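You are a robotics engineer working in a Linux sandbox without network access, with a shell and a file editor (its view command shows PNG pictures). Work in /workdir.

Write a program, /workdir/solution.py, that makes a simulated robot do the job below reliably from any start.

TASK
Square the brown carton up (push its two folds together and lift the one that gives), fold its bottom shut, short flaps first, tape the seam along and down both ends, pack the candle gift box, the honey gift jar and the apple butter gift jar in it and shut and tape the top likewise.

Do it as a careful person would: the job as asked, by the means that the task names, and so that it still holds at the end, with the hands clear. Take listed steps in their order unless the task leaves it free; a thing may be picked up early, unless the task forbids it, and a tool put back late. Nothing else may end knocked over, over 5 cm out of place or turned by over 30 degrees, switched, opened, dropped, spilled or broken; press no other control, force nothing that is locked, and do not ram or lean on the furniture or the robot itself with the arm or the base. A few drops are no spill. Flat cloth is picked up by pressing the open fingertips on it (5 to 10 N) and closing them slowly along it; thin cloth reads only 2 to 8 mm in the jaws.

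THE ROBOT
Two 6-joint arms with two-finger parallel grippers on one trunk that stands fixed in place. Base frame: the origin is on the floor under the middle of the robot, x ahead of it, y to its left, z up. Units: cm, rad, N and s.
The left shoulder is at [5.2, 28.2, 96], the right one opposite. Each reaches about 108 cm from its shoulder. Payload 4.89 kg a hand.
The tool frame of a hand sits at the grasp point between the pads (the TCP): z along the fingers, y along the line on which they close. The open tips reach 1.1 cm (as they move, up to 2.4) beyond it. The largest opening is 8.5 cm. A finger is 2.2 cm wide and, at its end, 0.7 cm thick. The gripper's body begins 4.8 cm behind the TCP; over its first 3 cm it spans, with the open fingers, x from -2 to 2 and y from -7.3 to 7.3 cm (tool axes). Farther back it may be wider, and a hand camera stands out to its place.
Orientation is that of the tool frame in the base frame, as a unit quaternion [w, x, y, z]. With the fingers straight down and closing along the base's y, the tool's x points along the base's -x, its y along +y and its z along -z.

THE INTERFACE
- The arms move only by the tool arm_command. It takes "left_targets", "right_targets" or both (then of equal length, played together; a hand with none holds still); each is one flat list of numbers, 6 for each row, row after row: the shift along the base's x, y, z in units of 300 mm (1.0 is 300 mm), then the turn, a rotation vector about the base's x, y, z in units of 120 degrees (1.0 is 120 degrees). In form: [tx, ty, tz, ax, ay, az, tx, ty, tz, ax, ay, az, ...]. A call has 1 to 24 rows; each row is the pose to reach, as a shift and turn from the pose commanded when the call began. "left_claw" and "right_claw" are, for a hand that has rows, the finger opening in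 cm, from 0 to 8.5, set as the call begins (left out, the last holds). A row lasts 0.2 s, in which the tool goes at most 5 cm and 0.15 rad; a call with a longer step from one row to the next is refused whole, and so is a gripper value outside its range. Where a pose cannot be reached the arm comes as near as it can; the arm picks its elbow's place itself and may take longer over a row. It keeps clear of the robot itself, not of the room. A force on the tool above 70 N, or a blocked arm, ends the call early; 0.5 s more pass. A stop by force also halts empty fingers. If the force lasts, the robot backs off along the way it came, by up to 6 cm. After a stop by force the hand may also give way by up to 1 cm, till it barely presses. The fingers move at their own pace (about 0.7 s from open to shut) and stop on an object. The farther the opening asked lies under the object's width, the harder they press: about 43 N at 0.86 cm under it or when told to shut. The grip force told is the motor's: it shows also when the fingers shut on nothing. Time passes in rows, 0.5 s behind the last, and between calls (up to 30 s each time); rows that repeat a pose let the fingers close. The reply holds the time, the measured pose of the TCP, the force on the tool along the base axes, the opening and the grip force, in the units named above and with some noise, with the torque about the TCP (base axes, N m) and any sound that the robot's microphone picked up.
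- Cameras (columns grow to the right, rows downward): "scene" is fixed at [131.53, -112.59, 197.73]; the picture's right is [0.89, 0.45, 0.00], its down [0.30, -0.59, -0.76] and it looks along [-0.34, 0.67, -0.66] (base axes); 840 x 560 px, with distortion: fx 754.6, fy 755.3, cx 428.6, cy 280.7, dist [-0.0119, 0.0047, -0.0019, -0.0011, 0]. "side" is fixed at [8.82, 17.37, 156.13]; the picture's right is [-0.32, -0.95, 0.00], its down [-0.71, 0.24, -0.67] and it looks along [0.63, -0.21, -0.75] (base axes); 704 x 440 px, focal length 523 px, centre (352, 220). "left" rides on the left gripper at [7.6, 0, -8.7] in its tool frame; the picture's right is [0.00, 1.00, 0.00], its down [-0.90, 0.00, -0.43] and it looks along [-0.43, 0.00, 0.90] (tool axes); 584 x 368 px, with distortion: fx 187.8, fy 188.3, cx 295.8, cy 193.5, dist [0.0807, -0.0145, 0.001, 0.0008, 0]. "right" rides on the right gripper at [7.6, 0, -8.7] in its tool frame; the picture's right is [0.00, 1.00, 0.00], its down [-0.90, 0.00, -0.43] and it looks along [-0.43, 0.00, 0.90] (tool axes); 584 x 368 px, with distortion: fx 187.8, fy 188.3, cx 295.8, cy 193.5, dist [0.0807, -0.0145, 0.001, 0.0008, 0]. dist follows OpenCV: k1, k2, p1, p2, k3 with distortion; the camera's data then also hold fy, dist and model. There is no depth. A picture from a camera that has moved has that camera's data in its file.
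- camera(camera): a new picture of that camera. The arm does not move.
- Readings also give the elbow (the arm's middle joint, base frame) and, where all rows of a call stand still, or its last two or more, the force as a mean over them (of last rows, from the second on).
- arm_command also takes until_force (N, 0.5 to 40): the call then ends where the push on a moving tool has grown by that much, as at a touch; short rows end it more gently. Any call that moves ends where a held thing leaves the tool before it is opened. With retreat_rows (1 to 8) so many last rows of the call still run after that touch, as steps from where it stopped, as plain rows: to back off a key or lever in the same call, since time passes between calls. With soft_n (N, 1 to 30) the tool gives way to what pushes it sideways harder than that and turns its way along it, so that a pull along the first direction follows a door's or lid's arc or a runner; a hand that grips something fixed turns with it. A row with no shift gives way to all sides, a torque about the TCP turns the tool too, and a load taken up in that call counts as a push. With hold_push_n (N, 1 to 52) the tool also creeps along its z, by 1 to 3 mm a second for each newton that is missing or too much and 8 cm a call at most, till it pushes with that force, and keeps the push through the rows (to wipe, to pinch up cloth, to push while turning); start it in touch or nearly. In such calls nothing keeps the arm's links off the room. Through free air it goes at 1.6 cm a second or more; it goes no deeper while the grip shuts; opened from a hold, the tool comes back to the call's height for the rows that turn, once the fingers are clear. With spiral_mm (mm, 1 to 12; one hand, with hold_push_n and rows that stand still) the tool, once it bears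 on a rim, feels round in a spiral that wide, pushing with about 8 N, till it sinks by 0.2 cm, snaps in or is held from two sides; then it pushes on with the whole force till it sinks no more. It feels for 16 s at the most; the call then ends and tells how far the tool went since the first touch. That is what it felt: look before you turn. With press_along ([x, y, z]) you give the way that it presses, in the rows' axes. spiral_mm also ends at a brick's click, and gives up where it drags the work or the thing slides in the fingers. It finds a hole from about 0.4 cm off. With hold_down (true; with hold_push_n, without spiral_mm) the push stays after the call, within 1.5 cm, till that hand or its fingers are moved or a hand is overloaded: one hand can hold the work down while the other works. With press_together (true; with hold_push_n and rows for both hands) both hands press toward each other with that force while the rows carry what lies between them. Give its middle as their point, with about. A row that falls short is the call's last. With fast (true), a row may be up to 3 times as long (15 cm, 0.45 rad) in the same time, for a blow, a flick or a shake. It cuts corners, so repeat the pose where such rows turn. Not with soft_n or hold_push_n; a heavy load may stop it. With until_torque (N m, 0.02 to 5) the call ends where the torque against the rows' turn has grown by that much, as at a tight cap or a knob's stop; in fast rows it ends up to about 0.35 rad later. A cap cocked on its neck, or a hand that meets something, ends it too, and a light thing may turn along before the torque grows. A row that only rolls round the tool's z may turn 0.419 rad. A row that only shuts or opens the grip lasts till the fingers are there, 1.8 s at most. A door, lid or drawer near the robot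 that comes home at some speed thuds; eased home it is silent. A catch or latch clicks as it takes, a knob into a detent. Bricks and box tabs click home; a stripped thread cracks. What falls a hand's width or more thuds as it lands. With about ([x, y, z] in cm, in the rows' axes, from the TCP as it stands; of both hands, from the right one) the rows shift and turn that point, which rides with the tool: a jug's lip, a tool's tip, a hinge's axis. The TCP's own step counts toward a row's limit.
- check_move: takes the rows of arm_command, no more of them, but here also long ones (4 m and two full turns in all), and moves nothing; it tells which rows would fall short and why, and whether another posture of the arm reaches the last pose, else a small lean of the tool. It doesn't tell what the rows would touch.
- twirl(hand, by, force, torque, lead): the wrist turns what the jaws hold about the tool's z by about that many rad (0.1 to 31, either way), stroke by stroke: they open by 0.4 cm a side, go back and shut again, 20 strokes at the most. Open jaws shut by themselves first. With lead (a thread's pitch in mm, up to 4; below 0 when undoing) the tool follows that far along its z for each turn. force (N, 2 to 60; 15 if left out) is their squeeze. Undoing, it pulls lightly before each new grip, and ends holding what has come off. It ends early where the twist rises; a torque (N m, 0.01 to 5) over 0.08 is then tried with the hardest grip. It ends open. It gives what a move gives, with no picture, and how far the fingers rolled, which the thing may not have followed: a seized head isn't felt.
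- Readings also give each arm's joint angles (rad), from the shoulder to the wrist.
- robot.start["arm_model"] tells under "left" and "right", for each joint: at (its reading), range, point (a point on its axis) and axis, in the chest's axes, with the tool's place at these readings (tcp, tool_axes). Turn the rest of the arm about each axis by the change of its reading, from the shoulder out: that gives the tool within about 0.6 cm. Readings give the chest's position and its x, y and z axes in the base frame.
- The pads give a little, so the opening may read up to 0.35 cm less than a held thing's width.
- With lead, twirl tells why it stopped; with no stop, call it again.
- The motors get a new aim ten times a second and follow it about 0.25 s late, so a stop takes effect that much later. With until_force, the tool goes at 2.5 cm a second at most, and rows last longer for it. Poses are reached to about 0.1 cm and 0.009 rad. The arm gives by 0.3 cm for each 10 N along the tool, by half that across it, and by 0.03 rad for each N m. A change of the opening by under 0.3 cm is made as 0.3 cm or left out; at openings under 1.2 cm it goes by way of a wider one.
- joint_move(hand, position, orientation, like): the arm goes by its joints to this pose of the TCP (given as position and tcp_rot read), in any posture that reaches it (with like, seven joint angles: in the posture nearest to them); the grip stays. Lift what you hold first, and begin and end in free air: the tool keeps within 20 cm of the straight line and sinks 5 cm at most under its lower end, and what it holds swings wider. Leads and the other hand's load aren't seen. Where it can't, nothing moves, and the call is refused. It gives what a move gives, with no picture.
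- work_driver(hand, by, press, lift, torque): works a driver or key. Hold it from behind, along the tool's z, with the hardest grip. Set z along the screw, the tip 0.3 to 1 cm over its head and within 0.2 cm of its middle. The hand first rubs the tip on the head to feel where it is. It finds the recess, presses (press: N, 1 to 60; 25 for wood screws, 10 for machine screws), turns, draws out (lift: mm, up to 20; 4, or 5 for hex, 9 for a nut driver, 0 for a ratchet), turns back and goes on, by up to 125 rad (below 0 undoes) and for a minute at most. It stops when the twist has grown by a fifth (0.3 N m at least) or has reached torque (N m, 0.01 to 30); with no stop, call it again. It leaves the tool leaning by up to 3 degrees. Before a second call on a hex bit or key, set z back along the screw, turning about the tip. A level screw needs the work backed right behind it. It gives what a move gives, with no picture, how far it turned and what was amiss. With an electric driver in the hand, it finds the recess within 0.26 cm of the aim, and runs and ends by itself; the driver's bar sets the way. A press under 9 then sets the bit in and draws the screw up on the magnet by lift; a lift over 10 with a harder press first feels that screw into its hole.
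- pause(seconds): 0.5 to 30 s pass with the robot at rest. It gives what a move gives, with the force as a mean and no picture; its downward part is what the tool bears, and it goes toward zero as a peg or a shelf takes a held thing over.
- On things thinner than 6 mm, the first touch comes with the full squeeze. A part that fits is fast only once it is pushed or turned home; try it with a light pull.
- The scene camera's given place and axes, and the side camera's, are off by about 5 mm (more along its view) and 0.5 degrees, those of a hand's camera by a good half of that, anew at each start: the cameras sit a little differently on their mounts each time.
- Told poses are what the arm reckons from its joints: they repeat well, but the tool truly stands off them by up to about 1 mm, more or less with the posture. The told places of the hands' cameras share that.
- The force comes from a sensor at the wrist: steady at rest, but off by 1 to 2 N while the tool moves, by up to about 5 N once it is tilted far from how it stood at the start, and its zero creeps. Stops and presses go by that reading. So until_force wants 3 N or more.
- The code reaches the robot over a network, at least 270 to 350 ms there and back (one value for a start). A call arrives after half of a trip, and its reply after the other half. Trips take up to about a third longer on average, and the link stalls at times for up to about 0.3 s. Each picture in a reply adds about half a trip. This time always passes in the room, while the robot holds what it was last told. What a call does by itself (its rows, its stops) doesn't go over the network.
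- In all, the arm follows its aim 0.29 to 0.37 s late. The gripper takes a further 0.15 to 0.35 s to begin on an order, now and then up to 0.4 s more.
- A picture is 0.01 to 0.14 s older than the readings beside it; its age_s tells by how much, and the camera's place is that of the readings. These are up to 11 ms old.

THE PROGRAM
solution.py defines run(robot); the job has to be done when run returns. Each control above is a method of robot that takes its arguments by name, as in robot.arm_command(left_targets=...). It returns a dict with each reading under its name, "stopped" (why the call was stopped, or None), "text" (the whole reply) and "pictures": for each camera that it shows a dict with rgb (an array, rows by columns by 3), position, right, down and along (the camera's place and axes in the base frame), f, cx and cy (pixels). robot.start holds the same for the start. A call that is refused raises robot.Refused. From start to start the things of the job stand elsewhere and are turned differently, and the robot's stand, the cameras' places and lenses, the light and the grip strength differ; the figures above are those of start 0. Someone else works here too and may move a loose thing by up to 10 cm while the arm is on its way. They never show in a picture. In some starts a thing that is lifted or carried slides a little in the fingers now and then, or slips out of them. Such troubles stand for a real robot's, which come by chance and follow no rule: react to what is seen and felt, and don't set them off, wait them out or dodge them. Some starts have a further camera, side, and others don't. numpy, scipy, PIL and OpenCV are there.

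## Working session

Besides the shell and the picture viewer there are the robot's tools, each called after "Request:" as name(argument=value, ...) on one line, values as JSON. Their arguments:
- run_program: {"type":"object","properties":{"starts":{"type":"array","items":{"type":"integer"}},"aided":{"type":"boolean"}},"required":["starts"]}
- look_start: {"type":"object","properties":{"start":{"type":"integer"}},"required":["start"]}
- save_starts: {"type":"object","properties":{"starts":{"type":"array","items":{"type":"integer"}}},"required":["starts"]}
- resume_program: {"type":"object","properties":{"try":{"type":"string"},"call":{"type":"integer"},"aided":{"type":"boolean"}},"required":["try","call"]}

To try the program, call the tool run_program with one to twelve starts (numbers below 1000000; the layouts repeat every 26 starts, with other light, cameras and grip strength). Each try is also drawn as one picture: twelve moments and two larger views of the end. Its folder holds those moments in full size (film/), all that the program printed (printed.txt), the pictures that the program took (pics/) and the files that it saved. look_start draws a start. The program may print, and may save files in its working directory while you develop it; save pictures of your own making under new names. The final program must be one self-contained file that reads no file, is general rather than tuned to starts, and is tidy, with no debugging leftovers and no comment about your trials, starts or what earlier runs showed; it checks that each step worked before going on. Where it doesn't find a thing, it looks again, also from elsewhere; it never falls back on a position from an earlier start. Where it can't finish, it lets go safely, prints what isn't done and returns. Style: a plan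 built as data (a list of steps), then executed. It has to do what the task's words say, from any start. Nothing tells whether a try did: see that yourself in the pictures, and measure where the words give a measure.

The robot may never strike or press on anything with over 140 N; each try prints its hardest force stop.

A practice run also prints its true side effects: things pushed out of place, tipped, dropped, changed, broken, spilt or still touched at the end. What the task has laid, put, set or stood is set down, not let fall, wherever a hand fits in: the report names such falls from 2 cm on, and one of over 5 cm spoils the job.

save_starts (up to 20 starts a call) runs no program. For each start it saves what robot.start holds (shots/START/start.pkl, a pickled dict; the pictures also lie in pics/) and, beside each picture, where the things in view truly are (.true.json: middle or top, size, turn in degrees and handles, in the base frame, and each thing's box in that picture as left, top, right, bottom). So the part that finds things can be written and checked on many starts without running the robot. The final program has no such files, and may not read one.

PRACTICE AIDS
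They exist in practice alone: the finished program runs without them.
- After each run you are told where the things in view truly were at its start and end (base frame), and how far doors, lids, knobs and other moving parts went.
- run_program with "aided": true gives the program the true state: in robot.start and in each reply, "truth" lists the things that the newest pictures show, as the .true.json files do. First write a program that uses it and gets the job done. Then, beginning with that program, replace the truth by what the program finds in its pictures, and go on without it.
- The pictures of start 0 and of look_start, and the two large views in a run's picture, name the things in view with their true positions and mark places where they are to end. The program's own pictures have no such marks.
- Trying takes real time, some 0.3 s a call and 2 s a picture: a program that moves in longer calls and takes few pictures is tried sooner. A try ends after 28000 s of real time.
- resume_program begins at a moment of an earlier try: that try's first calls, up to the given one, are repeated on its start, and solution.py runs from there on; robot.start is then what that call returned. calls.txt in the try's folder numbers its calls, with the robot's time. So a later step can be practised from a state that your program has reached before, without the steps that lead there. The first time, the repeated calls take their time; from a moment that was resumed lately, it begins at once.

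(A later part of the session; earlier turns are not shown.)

```bash
cd /workdir; wc -l src/*; ls runs | tail -30
```

```text
  152 src/1_base.py
  279 src/2_arms.py
  225 src/3_sight.py
   84 src/4_bench.py
  112 src/5_eyes.py
  257 src/6_poses.py
  195 src/7_carton.py
  259 src/8_gifts.py
   61 src/9_plan.py
 1624 total
044_start18
045_start18
046_start18
047_start6
048_start9
049_start0
050_start0
051_start0
052_start0
052_start13
052_start14
052_start9
053_start0
053_start1
053_start13
053_start14
054_start13
054_start2
054_start3
054_start4
054_start5
054_start6
055_start10
055_start11
055_start12
055_start13
055_start15
055_start7
055_start8
055_start9
```

```bash
cd /workdir; cat src/1_base* src/2_arms*
```

```text
"""Makes up a flat carton, tapes its bottom, packs three gifts in it and tapes its top.

Lengths are in cm and forces in N. Angles are in degrees, but for joint angles and the size of rows (rad).
"""
import itertools
import math
import re
from collections import namedtuple
from functools import partial

import cv2
import numpy as np
from scipy.spatial.transform import Rotation

HANDS = ('left', 'right')
UP = np.array([0.0, 0.0, 1.0])
TABLE = 74.0

# The carton: half its inside length and width, the height of its walls, the length of its flaps, its board.
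HALF_LENGTH, HALF_WIDTH, WALL, FLAP, BOARD = 11.0, 7.5, 11.1, 7.5, 0.35
HALF_TUBE = WALL / 2 + FLAP
HALF_FLAT = HALF_LENGTH + HALF_WIDTH + 0.1
END = HALF_LENGTH + BOARD
SIDE = HALF_WIDTH + BOARD


class Trouble(Exception):
    """Something did not work; the step may be tried again."""


class Jammed(Trouble):
    """Flaps have caught on something."""


class Slipped(Trouble):
    """What a hand held has moved in its fingers or left them."""


# ---------------------------------------------------------------- geometry

Pose = namedtuple('Pose', 'p R')


def vec(*parts):
    return np.array(parts, float)


def norm(v):
    return float(np.linalg.norm(v))


def unit(v):
    return v / norm(v)


def cos(angle):
    return math.cos(math.radians(angle))


def sin(angle):
    return math.sin(math.radians(angle))


def wrap(angle, period=360.0):
    return (angle + period / 2) % period - period / 2


def heading(yaw):
    return vec(cos(yaw), sin(yaw), 0)


def bearing(v):
    return math.degrees(math.atan2(v[1], v[0]))


def cross(a, b):
    return vec(a[1] * b[2] - a[2] * b[1], a[2] * b[0] - a[0] * b[2], a[0] * b[1] - a[1] * b[0])


def spin(axis, angle):
    return Rotation.from_rotvec(axis * math.radians(angle)).as_matrix()


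def twist(before, after):
    """The rotation vector that takes one orientation to the other."""
    return Rotation.from_matrix(after @ before.T).as_rotvec()


def frame(z, x):
    """The orientation with this z axis and its x axis as near to x as can be."""
    z = unit(z)
    x = unit(x - z * (x @ z))
    return np.column_stack([x, cross(z, x), z])


def moved(pose, shift):
    return Pose(pose.p + shift, pose.R)


def lifted(poses, height):
    return {hand: moved(pose, UP * height) for hand, pose in poses.items()}


def ramp(value, low, high):
    return np.clip((value - low) / (high - low), 0, 1)


def climb(score, state, scales, limits, stride, finest):
    """Changes one number of the state at a time, in ever finer strides, for as long as the score grows."""
    best = score(state)
    while stride >= finest:
        before = best
        for index, sign in itertools.product(range(len(state)), (1, -1)):
            while True:
                trial = state.copy()
                trial[index] += sign * stride * scales[index]
                value = score(trial) if limits[index][0] <= trial[index] <= limits[index][1] else -math.inf
                if value <= best + 1e-5:
                    break
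                state, best = trial, value
        if best < before + 1e-3:
            stride /= 2
    return state


class Spot:
    """A place on the table with a heading: u runs along it, v to its left."""

    def __init__(self, x, y, yaw=0.0):
        self.p, self.yaw = vec(x, y, TABLE), yaw
        self.u, self.v = heading(yaw), heading(yaw + 90)
        self.axes = np.array([self.u, self.v, UP])

    def at(self, u=0.0, v=0.0, z=0.0):
        return self.p + vec(u, v, z) @ self.axes

    def world(self, points):
        return self.p + np.asarray(points) @ self.axes

    def local(self, points):
        return (points - self.p) @ self.axes.T

    def step(self, u=0.0, v=0.0, yaw=0.0):
        return Spot(*self.at(u, v)[:2], self.yaw + yaw)

    def toward(self, other, share):
        return Spot(*(self.p + (other.p - self.p) * share)[:2], self.yaw + wrap(other.yaw - self.yaw) * share)

    def near(self, other, distance, angle=180.0):
        return norm(other.p - self.p) <= distance and abs(wrap(other.yaw - self.yaw)) <= angle


# ---------------------------------------------------------------- a model of the arms

SHOULDER = vec(6, -42, 96)
UPPER_ARM, FOREARM, WRIST_ASIDE, WRIST_AHEAD, TOOL = 42.5, 39.2, 13.4, 10.0, 24.2
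JOINT_RANGE = np.array([[-2.96, 2.96], [-1.65, 1.95], [-1.0, 2.86], [-1.15, 4.76], [0.15, 2.96], [-3.05, 3.05]])
MIRROR = {'right': np.eye(3), 'left': np.diag([1.0, -1.0, 1.0])}
EYE = vec(7.6, 0, -8.7)
ARM_BALLS = 18
HAND_BALLS = np.array([(0, 0, -25.7, 4.5), (0, 0, -20, 4.3), (0, 0, -15, 4.0), (0, 0, -11, 4.0), (7.8, 0, -9.5, 2.6),
                       (-4, 0, -10, 2.6), (0, 4.5, -5.5, 2.6), (0, -4.5, -5.5, 2.6), (0, 3, 0, 2.0), (0, -3, 0, 2.0)])


def tip_reach(opening):
    """How far the fingertips stand beyond the TCP."""
    return float(np.interp(opening, [0, 3, 5, 7, 8.5], [2.4, 2.3, 2.05, 1.6, 1.1]))


def touching(point, normal, R, opening):
    """The pose in which the fingertips just touch a surface at this point."""
    facing = R.T @ normal
    clear = 1.1 * abs(facing[0]) + (opening / 2 + 0.7) * abs(facing[1])
    return Pose(point - R[:, 2] * tip_reach(opening) + normal * clear, R)


def joints(hand, pose):
    """The joint angles for a pose (the left arm as the right one's mirror image) and the room left, in cm."""
    mirror = MIRROR[hand]
    x, z = mirror @ pose.R[:, 0], mirror @ pose.R[:, 2]
    wrist = mirror @ pose.p - TOOL * z - SHOULDER
    pan = math.atan2(wrist[1], wrist[0]) - math.asin(min(1.0, WRIST_ASIDE / math.hypot(wrist[0], wrist[1])))
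    ahead, beside = vec(math.cos(pan), math.sin(pan), 0), vec(-math.sin(pan), math.cos(pan), 0)
    pitch = math.atan2(-(z @ ahead), -z[2])
    link = ahead * math.cos(pitch) - UP * math.sin(pitch)
    out, high = (wrist - WRIST_AHEAD * link) @ ahead, wrist[2] - WRIST_AHEAD * link[2]
    span = math.hypot(out, high)
    elbow = math.acos(max(-1.0, min(1.0, (span ** 2 - UPPER_ARM ** 2 - FOREARM ** 2) / (2 * UPPER_ARM * FOREARM))))
    lift = math.atan2(out, high) - math.atan2(FOREARM * math.sin(elbow), UPPER_ARM + FOREARM * math.cos(elbow))
    q = vec(pan, lift, elbow, (lift + elbow - pitch + 1.33) % math.tau - 1.33,
            math.acos(max(-1.0, min(1.0, z @ beside))), math.atan2(cross(x, link) @ z, -link @ x))
    to_limit = min((q - JOINT_RANGE[:, 0]).min(), (JOINT_RANGE[:, 1] - q).min())
    return q, min(UPPER_ARM + FOREARM - span, 25 * to_limit)


def room(hand, *poses):
    return min(joints(hand, pose)[1] for pose in poses)


def body(hand, q, load=()):
    """The tool's pose at these joint angles, and balls (x, y, z, radius) that cover the arm, hand and load."""
    ahead, beside = vec(math.cos(q[0]), math.sin(q[0]), 0), vec(-math.sin(q[0]), math.cos(q[0]), 0)
    pitch = q[1] + q[2] - q[3]
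    link = ahead * math.cos(pitch) - UP * math.sin(pitch)
    elbow = SHOULDER + UPPER_ARM * (ahead * math.sin(q[1]) + UP * math.cos(q[1]))
    wrist = elbow + FOREARM * (ahead * math.sin(q[1] + q[2]) + UP * math.cos(q[1] + q[2]))
    z = beside * math.cos(q[4]) - math.sin(q[4]) * (ahead * math.sin(pitch) + UP * math.cos(pitch))
    x = -link * math.cos(q[5]) - cross(z, link) * math.sin(q[5])
    mirror = MIRROR[hand]
    pose = Pose(mirror @ (wrist + WRIST_AHEAD * link + WRIST_ASIDE * beside + TOOL * z), frame(mirror @ z, mirror @ x))
    arm = [(*(SHOULDER + (elbow - SHOULDER) * k + 13.8 * beside), 6.2) for k in (0, 0.25, 0.5, 0.75, 1.0)]
    arm += [(*point, 6.2) for point in (SHOULDER, elbow, elbow + 6 * beside)]
    arm += [(*(elbow + (wrist - elbow) * k + 0.7 * beside), 4.5) for k in (0.2, 0.36, 0.52, 0.68, 0.84)]
    arm += [(*(wrist + k * beside), 4.5) for k in (-1.5, 4, 9)]
    arm += [(*(wrist + WRIST_ASIDE * beside + k * link), 4.5) for k in (-1.5, 4)]
    arm, tool = np.array(arm), np.array([*HAND_BALLS, *load])
    arm[:, :3] = arm[:, :3] @ mirror
    tool[:, :3] = pose.p + tool[:, :3] @ pose.R.T
    return pose, np.vstack([arm, tool])


def arm_gap(one, other):
    """The room between two arms' balls, beyond what the robot keeps free by itself."""
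    distance = np.linalg.norm(one[:, None, :3] - other[None, :, :3], axis=2)
    return float((distance - one[:, None, 3] - other[None, :, 3]).min()) - 3.0


def within_reach(hand, pose):
    """The pose, drawn in toward the shoulder as far as is needed to reach it."""
    inward = unit((MIRROR[hand] @ SHOULDER - pose.p) * vec(1, 1, 0))
    for distance in range(0, 40, 2):
        if joints(hand, moved(pose, inward * distance))[0][2] > 0.35:
            break
    return moved(pose, inward * distance)


def outward(hand, point):
    """The level direction in which this arm points when it reaches for the point."""
    offset = MIRROR[hand] @ point - SHOULDER
    return MIRROR[hand] @ heading(bearing(offset) - math.degrees(math.asin(min(1.0, WRIST_ASIDE / norm(offset[:2])))))


def leaning(direction, tilt):
    """Fingers down but tilted toward a direction, with the camera on the opposite side."""
    return frame(direction * sin(tilt) - UP * cos(tilt), -direction * cos(tilt) - UP * sin(tilt))


def aside(hand):
    """Where a hand waits that has nothing to do."""
    return Pose(MIRROR[hand] @ vec(55, -42, TABLE + 34), leaning(vec(1, 0, 0), 0))


def overlook(hand, point, distance):
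    """A pose from which the hand's camera sees the point from above, clear of the fingers."""
    direction = outward(hand, point)
    for tilt in range(0, 51, 5):
        R = leaning(direction, tilt)
        pose = Pose(point - (R[:, 2] - 0.1 * R[:, 0]) * distance - R @ EYE, R)
        if room(hand, pose) > 2:
            break
    return within_reach(hand, pose)


# ---------------------------------------------------------------- moving the arms

def between(start, goal, count):
    turn = twist(start.R, goal.R)
    return [Pose(start.p + (goal.p - start.p) * k / count, Rotation.from_rotvec(turn * k / count).as_matrix() @ start.R)
            for k in range(1, count + 1)]


def rows_needed(start, goal, step, turn):
    return max(1, math.ceil(norm(goal.p - start.p) / step - 1e-6), math.ceil(norm(twist(start.R, goal.R)) / turn - 1e-6))


class Arms:
    """Both arms, with the poses that they were last told to take."""

    def __init__(self, robot, bench):
        self.robot, self.bench, self.reply = robot, bench, robot.start
        self.aim = {hand: self.pose(hand) for hand in HANDS}
        self.load = {hand: () for hand in HANDS}
        self.heard = ''

    def pose(self, hand):
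        w, x, y, z = self.reply[hand + '_tcp_rot']
        return Pose(vec(*self.reply[hand + '_position']), Rotation.from_quat([x, y, z, w]).as_matrix())

    def force(self, hand):
        return vec(*self.reply[hand + '_contact_force'])

    def opening(self, hand):
        return self.reply[hand + '_grip_width']

    def holds(self, hand):
        return self.opening(hand) > 1.2 and self.reply[hand + '_grip_force'] > 3

    def take_reply(self, reply):
        self.reply = reply
        self.heard += ' '.join(re.findall(r'heard:.*', reply['text']))
        for hand in HANDS:
            if self.load[hand] and not self.holds(hand):
                self.load[hand] = ()
                raise Slipped(f'the {hand} hand lost what it held')

    def wait(self, seconds):
        self.take_reply(self.robot.pause(seconds=seconds))

    def play(self, paths, claws=None, until=None):
        """Plays rows of poses, as many for each hand. Tells whether a touch of `until` newtons ended them."""
        count, done = len(next(iter(paths.values()))), 0
        extras = {hand + '_claw': float(opening) for hand, opening in (claws or {}).items()}
        while done < count:
            call = dict(extras, until_force=until) if until else dict(extras)
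            for hand, path in paths.items():
                start = self.aim[hand]
                call[hand + '_targets'] = [float(x) for pose in path[done:done + 24]
                                           for x in (*(pose.p - start.p) / 30, *twist(start.R, pose.R) * 3 / math.tau)]
            try:
                reply = self.robot.arm_command(**call)
            except self.robot.Refused as refusal:
                raise Trouble(f'a move was refused: {refusal}')
            self.reply, extras = reply, {}
            stopped, short = reply['stopped'], 'out of reach' in reply['text']
            self.aim.update({hand: path[done:done + 24][-1] for hand, path in paths.items()})
            self.aim.update({hand: self.pose(hand) for hand in (HANDS if stopped else paths if short else ())})
            self.take_reply(reply)
            if stopped and until and 'force on the tool changed' in stopped:
                return True
            if stopped and 'left the tool' not in stopped:
                raise Trouble(f'an arm was stopped: {stopped}')
            if stopped:
                done += max(int(re.search(r'row (\d+)', stopped)[1]) - 1, 0)
            else:
                done += 24
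                if short and any(norm(self.aim[hand].p - path[:done][-1].p) > 0.7 for hand, path in paths.items()):
                    raise Trouble('a pose was out of reach')
        return False

    def move(self, *stations, step=3.0, turn=0.12, claws=None, until=None):
        """Goes on straight lines through stations, each of which gives a pose for one hand or for both."""
        last = {hand: self.aim[hand] for hand in stations[0]}
        paths = {hand: [] for hand in last}
        for station in stations:
            count = max(rows_needed(last[hand], station[hand], step, turn) for hand in last)
            for hand in last:
                paths[hand] += between(last[hand], station[hand], count)
            last = station
        return self.play(paths, claws, until)

    def shift(self, hand, by, **options):
        return self.move({hand: moved(self.aim[hand], by)}, **options)

    def feel(self, hand, by, force=4.0):
        """Goes slowly until the hand touches something, and tells where that was."""
        if not self.shift(hand, by, step=0.3, until=force):
            raise Trouble(f'the {hand} hand did not meet what it felt for')
        return self.aim[hand].p

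    def approach(self, *stations):
        """Goes where nothing should be in the way, and stops if something is."""
        if self.move(*stations, step=0.5, turn=0.04, until=7.0):
            raise Trouble('a hand met something on its way')

    def grip(self, hand, opening, width, load):
        """Shuts the fingers on a thing of this width; the load is given as balls in the tool's frame."""
        self.play({hand: [self.aim[hand]] * 4}, {hand: opening})
        if not self.holds(hand) or abs(self.opening(hand) - width) > 0.7:
            self.release(hand, 8.5)
            raise Trouble(f'the {hand} hand did not get hold of the thing')
        self.load[hand] = load

    def release(self, hand, opening):
        self.load[hand] = ()
        self.play({hand: [self.aim[hand]] * 3}, {hand: opening})

    def back_off(self, hand):
        """Lifts a hand clear of whatever it was at."""
        pose = self.aim[hand]
        if pose.p[2] < TABLE + 32:
            self.move({hand: within_reach(hand, moved(pose, UP * min(TABLE + 32 - pose.p[2], 12)))}, step=1.5)

    def swing(self, hand, goal, opening):
        """Goes by the joints, which turns the wrist whichever way its limits allow."""
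        start, end = joints(hand, self.aim[hand])[0], joints(hand, goal)[0]
        self.move(*({hand: body(hand, q)[0]} for q in np.linspace(start, end, 12)[1:-1]), {hand: goal}, claws={hand: opening})

    def route(self, goals, level, order):
        """Joint angles, row by row, that lead to the goals by way of the given height."""
        now = {hand: joints(hand, self.aim[hand])[0] for hand in HANDS}
        legs = {}
        for hand, goal in goals.items():
            high = [within_reach(hand, moved(pose, UP * (level - pose.p[2]))) if pose.p[2] < level else pose
                    for pose in (self.aim[hand], goal)]
            legs[hand] = [joints(hand, pose)[0] for pose in (*high, goal)]
        steps = [(0, HANDS)] + [(1, hands) for hands in order] + [(2, HANDS)]
        rows = []
        for leg, hands in steps:
            target = {hand: legs[hand][leg] if hand in hands and hand in goals else now[hand] for hand in HANDS}
            count = math.ceil(max(np.abs((target[hand] - now[hand]) * (3, 2.5, 1.5, 1, 1, 0.8)).max() for hand in HANDS) / 0.1)
            rows += [{hand: now[hand] + (target[hand] - now[hand]) * k / count for hand in HANDS} for k in range(1, count + 1)]
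            now = target
        return rows

    def clearance(self, row, hands):
        balls = {hand: body(hand, row[hand], self.load[hand])[1] for hand in HANDS}
        return min(arm_gap(*balls.values()), *(self.bench.headroom(balls[hand]) for hand in hands))

    def travel(self, goals, claws=None):
        """Takes one hand or both to poses in free air, round the other arm and over what is on the table."""
        if min(room(hand, goal) for hand, goal in goals.items()) < 0:
            raise Trouble('a pose is out of reach')
        ends = [{hand: joints(hand, poses.get(hand, self.aim[hand]))[0] for hand in HANDS} for poses in ({}, goals)]
        wanted = min(3.0, *(self.clearance(row, goals) - 0.3 for row in ends))
        orders = [[HANDS], [['left'], ['right']], [['right'], ['left']]] if len(goals) == 2 else [[HANDS]]
        best = -math.inf, None
        for level, order in itertools.product((0, 14, 22, 30, 38, 46), orders):
            rows = self.route(goals, TABLE + level, order)
            clear = min((self.clearance(row, goals) for row in rows[::2]), default=wanted)
            best = max(best, (clear, rows), key=lambda choice: choice[0])
            if clear >= wanted:
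                break
        if best[0] < min(wanted, 0.0) - 1.0:
            if len(goals) == 1:
                return self.travel({hand: goals.get(hand, aside(hand)) for hand in HANDS}, claws)
            raise Trouble('there is no free way for the arms')
        self.move(*({hand: body(hand, row[hand])[0] for hand in goals} for row in best[1][:-1]), goals, goals,
                  step=4.5, turn=0.14, claws=claws)
        self.aim.update({hand: self.pose(hand) for hand in goals})
```

```bash
cd /workdir; cat src/3_sight* src/4_bench* src/5_eyes*
```

```text
# ---------------------------------------------------------------- seeing

TABLE_COLOUR = vec(103, 114, 135)
Part = namedtuple('Part', 'look points')
Kind = namedtuple('Kind', 'name shape period least extras bounds', defaults=((), ()))
Match = namedtuple('Match', 'kind spot extras score sound')

# How much a pixel of each colour speaks for or against its belonging to a thing.
LOOKS = {
    'carton': {'card': 1, 'amber': 1, 'table': -1},
    'candles': {'green': 1, 'table': -1, 'amber': -0.5, 'red': -0.5},
    'label': {'pale': 1, 'table': -1},
    'honey': {'amber': 1, 'gleam': 1, 'table': -1, 'green': -0.5},
    'apple butter': {'red': 1, 'table': -1, 'green': -0.5, 'card': -0.3},
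    'red plastic': {'red': 1, 'table': -1, 'card': -0.5, 'amber': -0.3},
    'tape': {'amber': 1, 'table': -0.5, 'card': -0.5, 'red': 0.3},
}


def colour_classes(rgb):
    """For each colour that matters, how surely each pixel has it. The table top serves as the white balance."""
    pixels = rgb.astype(np.float32) + 4
    sample = pixels[::4, ::4].reshape(-1, 3)
    sample = sample[(sample[:, 2] > 1.1 * sample[:, 0]) & (sample[:, 1] > 40) & (sample[:, 1] < 215)]
    if len(sample) > 300:
        gain = TABLE_COLOUR / np.median(sample, axis=0)
        pixels *= np.clip(gain / gain[1], 0.9, 1.1).astype(np.float32)
    r, b = np.log(pixels[..., 0] / pixels[..., 1]), np.log(pixels[..., 2] / pixels[..., 1])
    lit = ramp(pixels.max(axis=2), 25, 50)
    red = ramp(r + 0.5 * np.minimum(b, 0), 0.22, 0.42) * lit
    amber = ramp(-b, 0.48, 0.64) * ramp(r, -0.08, -0.02) * (1 - red) * lit
    return {'red': red, 'amber': amber,
            'card': ramp(r - b, 0.2, 0.42) * ramp(r, 0.05, 0.13) * np.clip(1 - red - amber, 0, 1) * lit,
            'green': ramp(-r, 0.06, 0.16) * ramp(-b, -0.02, 0.1) * lit,
            'table': ramp(b - r, 0.0, 0.18) * ramp(b, 0.02, 0.08) * ramp(r, -0.27, -0.21) * ramp(-r, -0.08, 0.0) * lit,
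            'pale': ramp(pixels.min(axis=2), 120, 160) * ramp(r - b, 0.0, 0.06) * ramp(b - r, -0.4, -0.3),
            'gleam': ramp(pixels[..., :2].min(axis=2), 205, 235) * ramp(-b, 0.12, 0.25) * (1 - amber),
            'blueness': b, 'light': pixels.mean(axis=2)}


class View:
    """A picture, freed of its lens's distortion and sorted into colours."""

    def __init__(self, picture, bench, trust=1.0):
        self.eye, self.bench, self.trust = vec(*picture['position']), bench, trust
        self.axes = np.array([picture['right'], picture['down'], picture['along']], float)
        self.focal, self.centre = vec(picture['f'], picture.get('fy', picture['f'])), vec(picture['cx'], picture['cy'])
        lens = np.array([[self.focal[0], 0, self.centre[0]], [0, self.focal[1], self.centre[1]], [0, 0, 1]])
        rgb = cv2.undistort(np.ascontiguousarray(picture['rgb']), lens, vec(*picture.get('dist', [0] * 5)))
        self.colours, self.size, self.evidences = colour_classes(rgb), vec(*rgb.shape[1::-1]), {}

    def project(self, points):
        """Pixel places of points; those behind the camera land far outside the picture."""
        seen = (points - self.eye) @ self.axes.T
        return np.where(seen[..., 2:] > 1, seen[..., :2] / np.maximum(seen[..., 2:], 1) * self.focal + self.centre, -1e5)

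    def on_level(self, pixels, z):
        """Where the rays through pixels meet a level plane; those that never do land far away."""
        rays = ((pixels - self.centre) / self.focal) @ self.axes[:2] + self.axes[2]
        return self.eye + rays * ((z - self.eye[2]) / np.minimum(rays[..., 2:], -1e-3))

    def sample(self, layer, points):
        """A layer of the picture, read at a grid of points."""
        pixels = self.project(points).astype(np.float32)
        return cv2.remap(layer, pixels[..., 0], pixels[..., 1], cv2.INTER_LINEAR)

    def evidence(self, look):
        """Each pixel's vote. Brown counts for the carton only where the table, not the floor, lies behind it."""
        if look not in self.evidences:
            votes = sum(weight * self.colours[colour] for colour, weight in LOOKS[look].items())
            if look == 'carton':
                pixels = np.dstack(np.meshgrid(np.arange(self.size[0]), np.arange(self.size[1])))
                votes = np.where(self.bench.read(self.bench.plain, self.on_level(pixels, TABLE)), votes, np.minimum(votes, 0))
            self.evidences[look] = votes.astype(np.float32)
        return self.evidences[look]

    def outline(self, parts, border=2):
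        """For each look of a shape: the pixels that it covers, and the votes there."""
        parts = [part for part in parts if part.look in LOOKS]
        corners = [self.project(part.points) for part in parts]
        if min(c.min() for c in corners) < -3000 or max(c.max() for c in corners) > 3000:
            return []
        low = np.maximum(np.vstack(corners).min(axis=0) - border, 0).astype(int)
        high = np.minimum(np.vstack(corners).max(axis=0) + border + 1, self.size).astype(int)
        if (high - low).min() < 4:
            return []
        masks = {}
        for part, points in zip(parts, corners):
            mask = masks.setdefault(part.look, np.zeros((high - low)[::-1], np.uint8))
            cv2.fillConvexPoly(mask, cv2.convexHull(np.round((points - low) * 16).astype(np.int32)), 255, cv2.LINE_AA, 4)
        return [(mask.astype(np.float32) / 255, self.evidence(look)[low[1]:high[1], low[0]:high[0]])
                for look, mask in masks.items()]


def placed(shape, spot, extras=()):
    return [Part(part.look, spot.world(part.points)) for part in shape(*extras)]


def agreement(view, parts):
    """The shares of an outline that speak for it and against it, and how much of its colour lies just outside."""
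    depth = (parts[0].points.mean(axis=0) - view.eye) @ view.axes[2]
    width = int(np.clip(1.5 * view.focal[0] / max(depth, 1), 3, 25))
    layers = view.outline(parts, width + 1)
    area = sum(mask.sum() for mask, _ in layers)
    if area < 20:
        return vec(0, 0, 0)
    whole = np.maximum.reduce([mask for mask, _ in layers])
    rim = cv2.dilate(whole, np.ones((2 * width + 1,) * 2, np.uint8)) - cv2.dilate(whole, np.ones((3, 3), np.uint8))
    return vec(sum((mask * np.maximum(votes, 0)).sum() for mask, votes in layers) / area,
               sum((mask * np.maximum(-votes, 0)).sum() for mask, votes in layers) / area,
               (rim * np.maximum(layers[0][1], 0)).sum() / (rim.sum() + 1e-6))


def judge(views, kind, spot, extras):
    """How well a thing at this spot agrees with the views in which anything of the spot is to be seen."""
    parts = placed(kind.shape, spot, extras)
    shares = np.array([agreement(view, parts) for view in views])
    weights = [view.trust * min(1.0, 4 * share[:2].sum()) + 1e-6 for view, share in zip(views, shares)]
    filled, missing, spilled = np.average(shares, 0, weights)
    score = filled - missing - spilled
    return Match(kind, spot, extras, score, score > max(kind.least, 0.45 * filled))


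def fit(views, kind, spot, extras=None, stride=2.0, finest=0.06):
    """Slides, turns and adjusts a shape until its outline lies best on what the views show."""
    extras = kind.extras if extras is None else extras
    areas = [sum(mask.sum() for mask, _ in view.outline(placed(kind.shape, spot, extras))) for view in views]
    used = [(view, view.trust / area) for view, area in zip(views, areas) if area > 20]

    def score(state):
        parts = placed(kind.shape, spot.step(*state[:3]), state[3:])
        return sum(weight * float((mask * votes).sum()) for view, weight in used for mask, votes in view.outline(parts))

    limits = [(-15, 15), (-15, 15), (-90, 90) if kind.period else (0, 0), *kind.bounds]
    state = climb(score, vec(0, 0, 0, *extras), (1, 1, 4, *[8] * len(extras)), limits, stride, finest)
    return judge(views, kind, spot.step(*state[:3]), tuple(state[3:]))


def best_of(matches):
    return max(matches, key=lambda match: (match.sound, match.score))


def search(views, kind, allowed, yaw=0.0):
    """The best fit of a thing anywhere in the allowed cells of the table, turned by half its period at the most."""
    def rank(match):
        return bool(views[0].bench.read(allowed, match.spot.world(centres[0]))), match.sound, match.score

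    parts = kind.shape(*kind.extras)
    centres = [part.points.mean(axis=0) for part in parts[:2] if part.look == parts[0].look]
    cells = Bench.CELLS + UP * centres[0][2]
    votes = sum(view.trust * view.sample(np.maximum(view.evidence(parts[0].look), 0), cells) for view in views)
    votes = cv2.GaussianBlur(votes * allowed, (0, 0), np.ptp(parts[0].points, axis=0)[:2].min() / 3)
    rough = []
    for _ in range(5):
        peak = cells[np.unravel_index(votes.argmax(), votes.shape)]
        votes[np.linalg.norm(cells - peak, axis=2) < 6] = 0
        for centre in centres:
            seeds = [Spot(*peak[:2], yaw + wrap(turn, kind.period or 360)).step(*-centre[:2]) for turn in range(0, kind.period or 1, 12)]
            rough.append(fit(views, kind, max(seeds, key=lambda seed: judge(views, kind, seed, kind.extras).score), finest=0.9))
    best = max(rough, key=rank)
    match = fit(views, kind, best.spot, best.extras, stride=1.0)
    return match._replace(sound=all(rank(match)[:2]))


# ---------------------------------------------------------------- the shapes of the things

def block(us, vs, zs):
    return np.array(list(itertools.product(us, vs, zs)), float)


def drum(u, v, radius, zs):
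    return np.array([(u + radius * cos(a), v + radius * sin(a), z) for a in range(0, 360, 20) for z in zs])


def rigid(*parts):
    return lambda: parts


def tube_shape(angle):
    """The carton lying on a long wall, its end walls at this angle to the table."""
    base = block((-END, END), (-HALF_TUBE, HALF_TUBE), (0,))
    return [Part('carton', np.vstack([base, base + vec(2 * HALF_WIDTH * cos(angle), 0, 2 * HALF_WIDTH * sin(angle) + 2 * BOARD)]))]


def standing_shape(hinge, short_left, short_right, long_near, long_far):
    """The carton standing, with the upper flaps hinged at this height and folded inward by these angles."""
    parts = [Part('carton', block((-END, END), (-SIDE, SIDE), (0.4, hinge)))]
    for sign, short, long in ((-1, short_left, long_near), (1, short_right, long_far)):
        parts.append(Part('carton', np.vstack([block((sign * (END - r * sin(short)),), (-7.3, 7.3), (hinge - 0.3 + r * cos(short),))
                                               for r in (0, FLAP)])))
        parts.append(Part('carton', np.vstack([block((-10.9, 10.9), (sign * (SIDE - r * sin(long)),), (hinge + r * cos(long),))
                                               for r in (0, FLAP)])))
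    return parts


def standing_carton(hinge):
    return Kind('carton', partial(standing_shape, hinge), 180, 0.33, (0, 0, 0, 0), [(-70, 90)] * 4)


# The heights of the upper hinges of the standing carton.
BOTTOM_HINGE, TOP_HINGE = 18.45, 11.2
FLAT = Kind('carton', rigid(Part('carton', block((-HALF_FLAT, HALF_FLAT), (-HALF_TUBE, HALF_TUBE), (0, 1.0)))), 180, 0.45)
TUBE = Kind('carton', tube_shape, 180, 0.33, (85,), [(2, 105)])
LYING = Kind('carton', rigid(Part('carton', block((-END, END), (-HALF_TUBE, WALL / 2 + BOARD), (0, 2 * SIDE)))), 180, 0.3)
BOTTOM_UP, UPRIGHT = standing_carton(BOTTOM_HINGE), standing_carton(TOP_HINGE)

JAR_RADIUS, JAR_HEIGHT = 2.65, 6.0
JAR = drum(0, 0, JAR_RADIUS, (0.3, JAR_HEIGHT))
CANDLES = Kind('candle gift box', rigid(Part('candles', block((-6, 6), (-2.4, 2.4), (0, 3.2))),
                                        Part('label', block((-5, 5), (-1.5, 1.5), (3.2,)))), 180, 0.18)
HONEY = Kind('honey gift jar', rigid(Part('honey', JAR)), 0, 0.18)
APPLE_BUTTER = Kind('apple butter gift jar', rigid(Part('apple butter', JAR)), 0, 0.18)

# The tape gun lying on the table: u runs from the middle of its handle toward the roller.
GUN_AXIS_HEIGHT, ROLL, ROLLER, ROLLER_RADIUS = 2.9, (12.7, 2.9), vec(23.35, -3.45, 0), 1.25
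GUN = Kind('tape gun', rigid(Part('red plastic', drum(*ROLL, 3.8, (5.3,))),
                             Part('red plastic', block((-6.2, 6.9), (-1.0, 1.0), (1.3, 4.5))),
                             Part('tape', drum(*ROLL, 5.65, (0.5, 5.3))),
                             Part('unseen', drum(*ROLLER[:2], 1.5, (0, 5.8)))), 360, 0.33)


def extent(match):
    return np.vstack([part.points for part in placed(match.kind.shape, match.spot, match.extras)])


# ---------------------------------------------------------------- the table and what stands on it

def disc(radius):
    return cv2.getStructuringElement(cv2.MORPH_ELLIPSE, (2 * round(radius) + 1,) * 2)


def depth_inside(mask):
    return cv2.distanceTransform(mask.astype(np.uint8), cv2.DIST_L2, 5)


class Bench:
    """A map of the table in cells of 1 cm, with the height of everything known to stand on it."""
    CORNER = vec(-40, -160)
    CELLS = np.dstack([*np.meshgrid(np.arange(230) + CORNER[0], np.arange(290) + CORNER[1]), np.full((290, 230), TABLE)])
    TALL = 28.0

    def __init__(self):
        self.top = self.plain = np.zeros(self.CELLS.shape[:2], bool)
        self.inset = self.bare = np.zeros(self.top.shape, np.float32)
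        self.ground = np.zeros(self.top.shape, np.float32)
        self.things, self.roofs = {}, {}

    def read(self, layer, points):
        cells = np.clip(np.round(points[..., :2] - self.CORNER), 0, vec(*layer.shape[::-1]) - 1).astype(int)
        return layer[cells[..., 1], cells[..., 0]]

    def footprint(self, points):
        mask = np.zeros(self.top.shape, np.uint8)
        cv2.fillConvexPoly(mask, cv2.convexHull(np.round(points[:, :2] - self.CORNER).astype(np.int32)), 1)
        return mask.astype(bool)

    def find_top(self, views):
        """Takes the outline of the table from the large stretches of its colour."""
        def votes(colour):
            return sum(view.trust * view.sample(view.colours[colour], self.CELLS) for view in views)

        self.bare = votes('table')
        seen = (self.bare > np.maximum(0.25, 0.6 * (votes('card') + votes('red')))).astype(np.uint8)
        _, labels, stats, _ = cv2.connectedComponentsWithStats(cv2.morphologyEx(seen, cv2.MORPH_OPEN, disc(3)))
        large = 1 + np.flatnonzero(stats[1:, cv2.CC_STAT_AREA] > 700)
        if not len(large):
            raise Trouble('the table is not in sight')
        self.top = self.footprint(self.CELLS[np.isin(labels, large)])
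        self.inset = depth_inside(self.top) - depth_inside(~self.top)
        self.plain = self.inset > 1

    def find_obstacles(self):
        """Whatever hides the table and is none of the job's things counts as tall, and so does all behind the table."""
        hidden = (self.inset > 1) & (self.bare < 0.25)
        for points in self.things.values():
            hidden &= depth_inside(~self.footprint(points)) > 4
        hidden = cv2.morphologyEx(hidden.astype(np.uint8), cv2.MORPH_OPEN, disc(2)) > 0
        behind = np.any([self.read(self.top, self.CELLS * share) for share in np.linspace(0.3, 1, 36)], axis=0) & (self.inset <= 1)
        blocked = hidden | (cv2.morphologyEx(behind.astype(np.uint8), cv2.MORPH_OPEN, disc(3)) > 0)
        self.plain = (self.inset > 1) & (depth_inside(~hidden) > 1)
        self.ground = np.where(blocked, np.minimum(2 + 2 * depth_inside(blocked), self.TALL), -40)
        self.roofs = {}

    def note(self, name, points):
        """Keeps where a thing is, by points that span it; with no points, forgets it."""
        self.things.pop(name, None)
        if points is not None:
            self.things[name] = points
        self.roofs = {}

    def heights(self, without=()):
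        heights = np.where((self.inset > -3) & ('table' not in without), np.maximum(self.ground, 0), self.ground).astype(np.float32)
        for name, points in self.things.items():
            if name not in without:
                heights[self.footprint(points)] = points[:, 2].max() - TABLE
        return heights

    def headroom(self, balls, without=()):
        """The least room between these balls and anything under or beside them."""
        if without not in self.roofs:
            heights = self.heights(without)
            self.roofs[without] = np.array([cv2.dilate(heights, disc(radius)) for radius in range(0, 13, 2)])
        radii = np.arange(0, 13, 2)[:, None]
        roofs = np.array([self.read(roof, balls) for roof in self.roofs[without]])
        above = balls[:, 2] - TABLE - roofs
        distance = np.hypot(np.maximum(radii - 1, 0), np.maximum(above, 0)) + np.minimum(above, 0) * (radii == 0)
        return float((distance.min(axis=0) - balls[:, 3]).min())


# ---------------------------------------------------------------- finding the things

GOODS = (CANDLES, HONEY, APPLE_BUTTER)


def printed_end(views, spot):
    """The flat carton's spot, heading for the end with the printed wall: that is the fold which can rise."""
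    grid = np.dstack([*np.meshgrid(np.arange(2, 14, 0.15), np.arange(-4.5, 4.5, 0.15)), np.full((60, 80), 1.2)])

    def roughness(way):
        total = 0.0
        for view in views:
            light, card = (view.sample(view.colours[name], way.world(grid)) for name in ('light', 'card'))
            shown = cv2.erode(cv2.blur(card, (9, 9)), disc(4)) > 0.6
            total += float((np.abs(light - cv2.blur(light, (9, 9))) / (light + 10))[shown].sum()) / max(shown.sum(), 1000)
        return total

    return max((spot, spot.step(yaw=180)), key=roughness)


class Eyes:
    """Finds the things in pictures and keeps where they are."""

    def __init__(self, robot, arms, bench):
        self.robot, self.arms, self.bench = robot, arms, bench
        self.fixed = [camera for camera in robot.start['pictures'] if camera not in HANDS]
        self.known, self.views = {}, []

    def take(self, *cameras):
        return [View(self.robot.camera(camera=camera)['pictures'][camera], self.bench, 1.0 if camera in HANDS else 0.3)
                for camera in cameras]

    def keep(self, match):
        self.known[match.kind.name] = match
        self.bench.note(match.kind.name, extent(match))

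    def expect(self, kind, spot, extras=None):
        """Notes where a thing should be now that it has been handled."""
        self.keep(Match(kind, spot, kind.extras if extras is None else extras, 0.0, False))

    def spot(self, kind):
        return self.known[kind.name].spot

    def survey(self, height=46):
        """Pictures of the whole table: of each quarter by a free hand, and by the fixed cameras."""
        cells = Bench.CELLS[self.bench.top & (np.linalg.norm(Bench.CELLS[..., :2], axis=2) < 135)]
        along = np.linalg.svd(cells - cells.mean(axis=0), full_matrices=False)[2][0]
        quarters = [part.mean(axis=0) for part in np.array_split(cells[np.argsort(cells @ along * along[1])], 4)]
        views = []
        for right, left in ((0, 2), (1, 3)):
            goals = {hand: overlook(hand, quarters[index] - 15 * outward(hand, quarters[index]), height)
                     for hand, index in (('left', left), ('right', right)) if not self.arms.load[hand]}
            self.arms.travel(goals, dict.fromkeys(goals, 8.5))
            views += self.take(*goals)
        return views + self.take(*self.fixed)

    def seek(self, views, *kinds):
        """Looks for a thing, in any of its forms, wherever no other thing is known to be. Tells whether it is found."""
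        name, allowed = kinds[0].name, self.bench.inset > -2
        for other, points in self.bench.things.items():
            if other != name:
                allowed = allowed & (depth_inside(~self.bench.footprint(points)) > 1.5)
        yaw = self.known[name].spot.yaw if name in self.known else 0.0
        match = best_of([search(views, kind, allowed, yaw) for kind in kinds])
        if match.sound:
            self.keep(match)
        return match.sound

    def take_stock(self):
        """Maps the table and finds all that the job needs."""
        views = self.take(*HANDS, *self.fixed)
        self.bench.find_top(views)
        self.bench.find_obstacles()
        for height in (46, 36, 54):
            views += self.survey(height)
            self.bench.find_top(views)
            missing = [kind.name for kind in (FLAT, GUN, *GOODS) if not self.seek(views, kind)]
            if not missing:
                self.bench.find_obstacles()
                self.expect(FLAT, printed_end(views, self.spot(FLAT)))
                return
        raise Trouble('not found: ' + ', '.join(missing))

    def sees_tape(self, spot, top):
        """Whether the last look from both ends shows a strip, unlike the card beside it, all along and down both ends."""
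        def contrast(view, track):
            grid = spot.world([[(u, v, z) for v in (-1, 0, 1, -5.5, -4.5, -3.5, 3.5, 4.5, 5.5)] for u, z in track])
            layers = view.sample(view.colours['blueness'], grid), np.log(view.sample(view.colours['light'], grid) + 1)
            return sum(np.abs(np.median(layer[:, :3], axis=1) - np.median(layer[:, 3:], axis=1)) for layer in layers)

        seam = np.max([contrast(view, [(u, top) for u in range(-10, 11, 2)]) for view in self.views], axis=0)
        tabs = [contrast(view, [(side * END, top - down) for down in (1.5, 2.5, 3.5)]) for view, side in zip(self.views, (-1, 1))]
        print('   tape', seam.min().round(2), np.min(tabs, axis=1).round(2))
        return min(seam.min(), np.min(tabs)) > 0.15

    def inspect(self, stations, *kinds, tolerance=3.0):
        """Looks at a thing from near, from the poses that `stations` gives for it, and follows it if it has moved."""
        for _ in range(4):
            before = self.known[kinds[0].name]
            goals = stations(before)
            self.arms.travel(goals, dict.fromkeys(goals, 8.5))
            views = self.views = self.take(*goals)
            match = best_of([fit(views, kind, before.spot, before.extras if kind is before.kind else None) for kind in kinds])
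            if match.sound:
                self.keep(match)
                if match.spot.near(before.spot, tolerance, 12) and match.kind is before.kind:
                    return match
            elif not self.seek(views + self.take(*self.fixed), *kinds):
                self.seek(self.survey(), *kinds)
        raise Trouble(f'the {kinds[0].name} is not to be seen as it should be')
```

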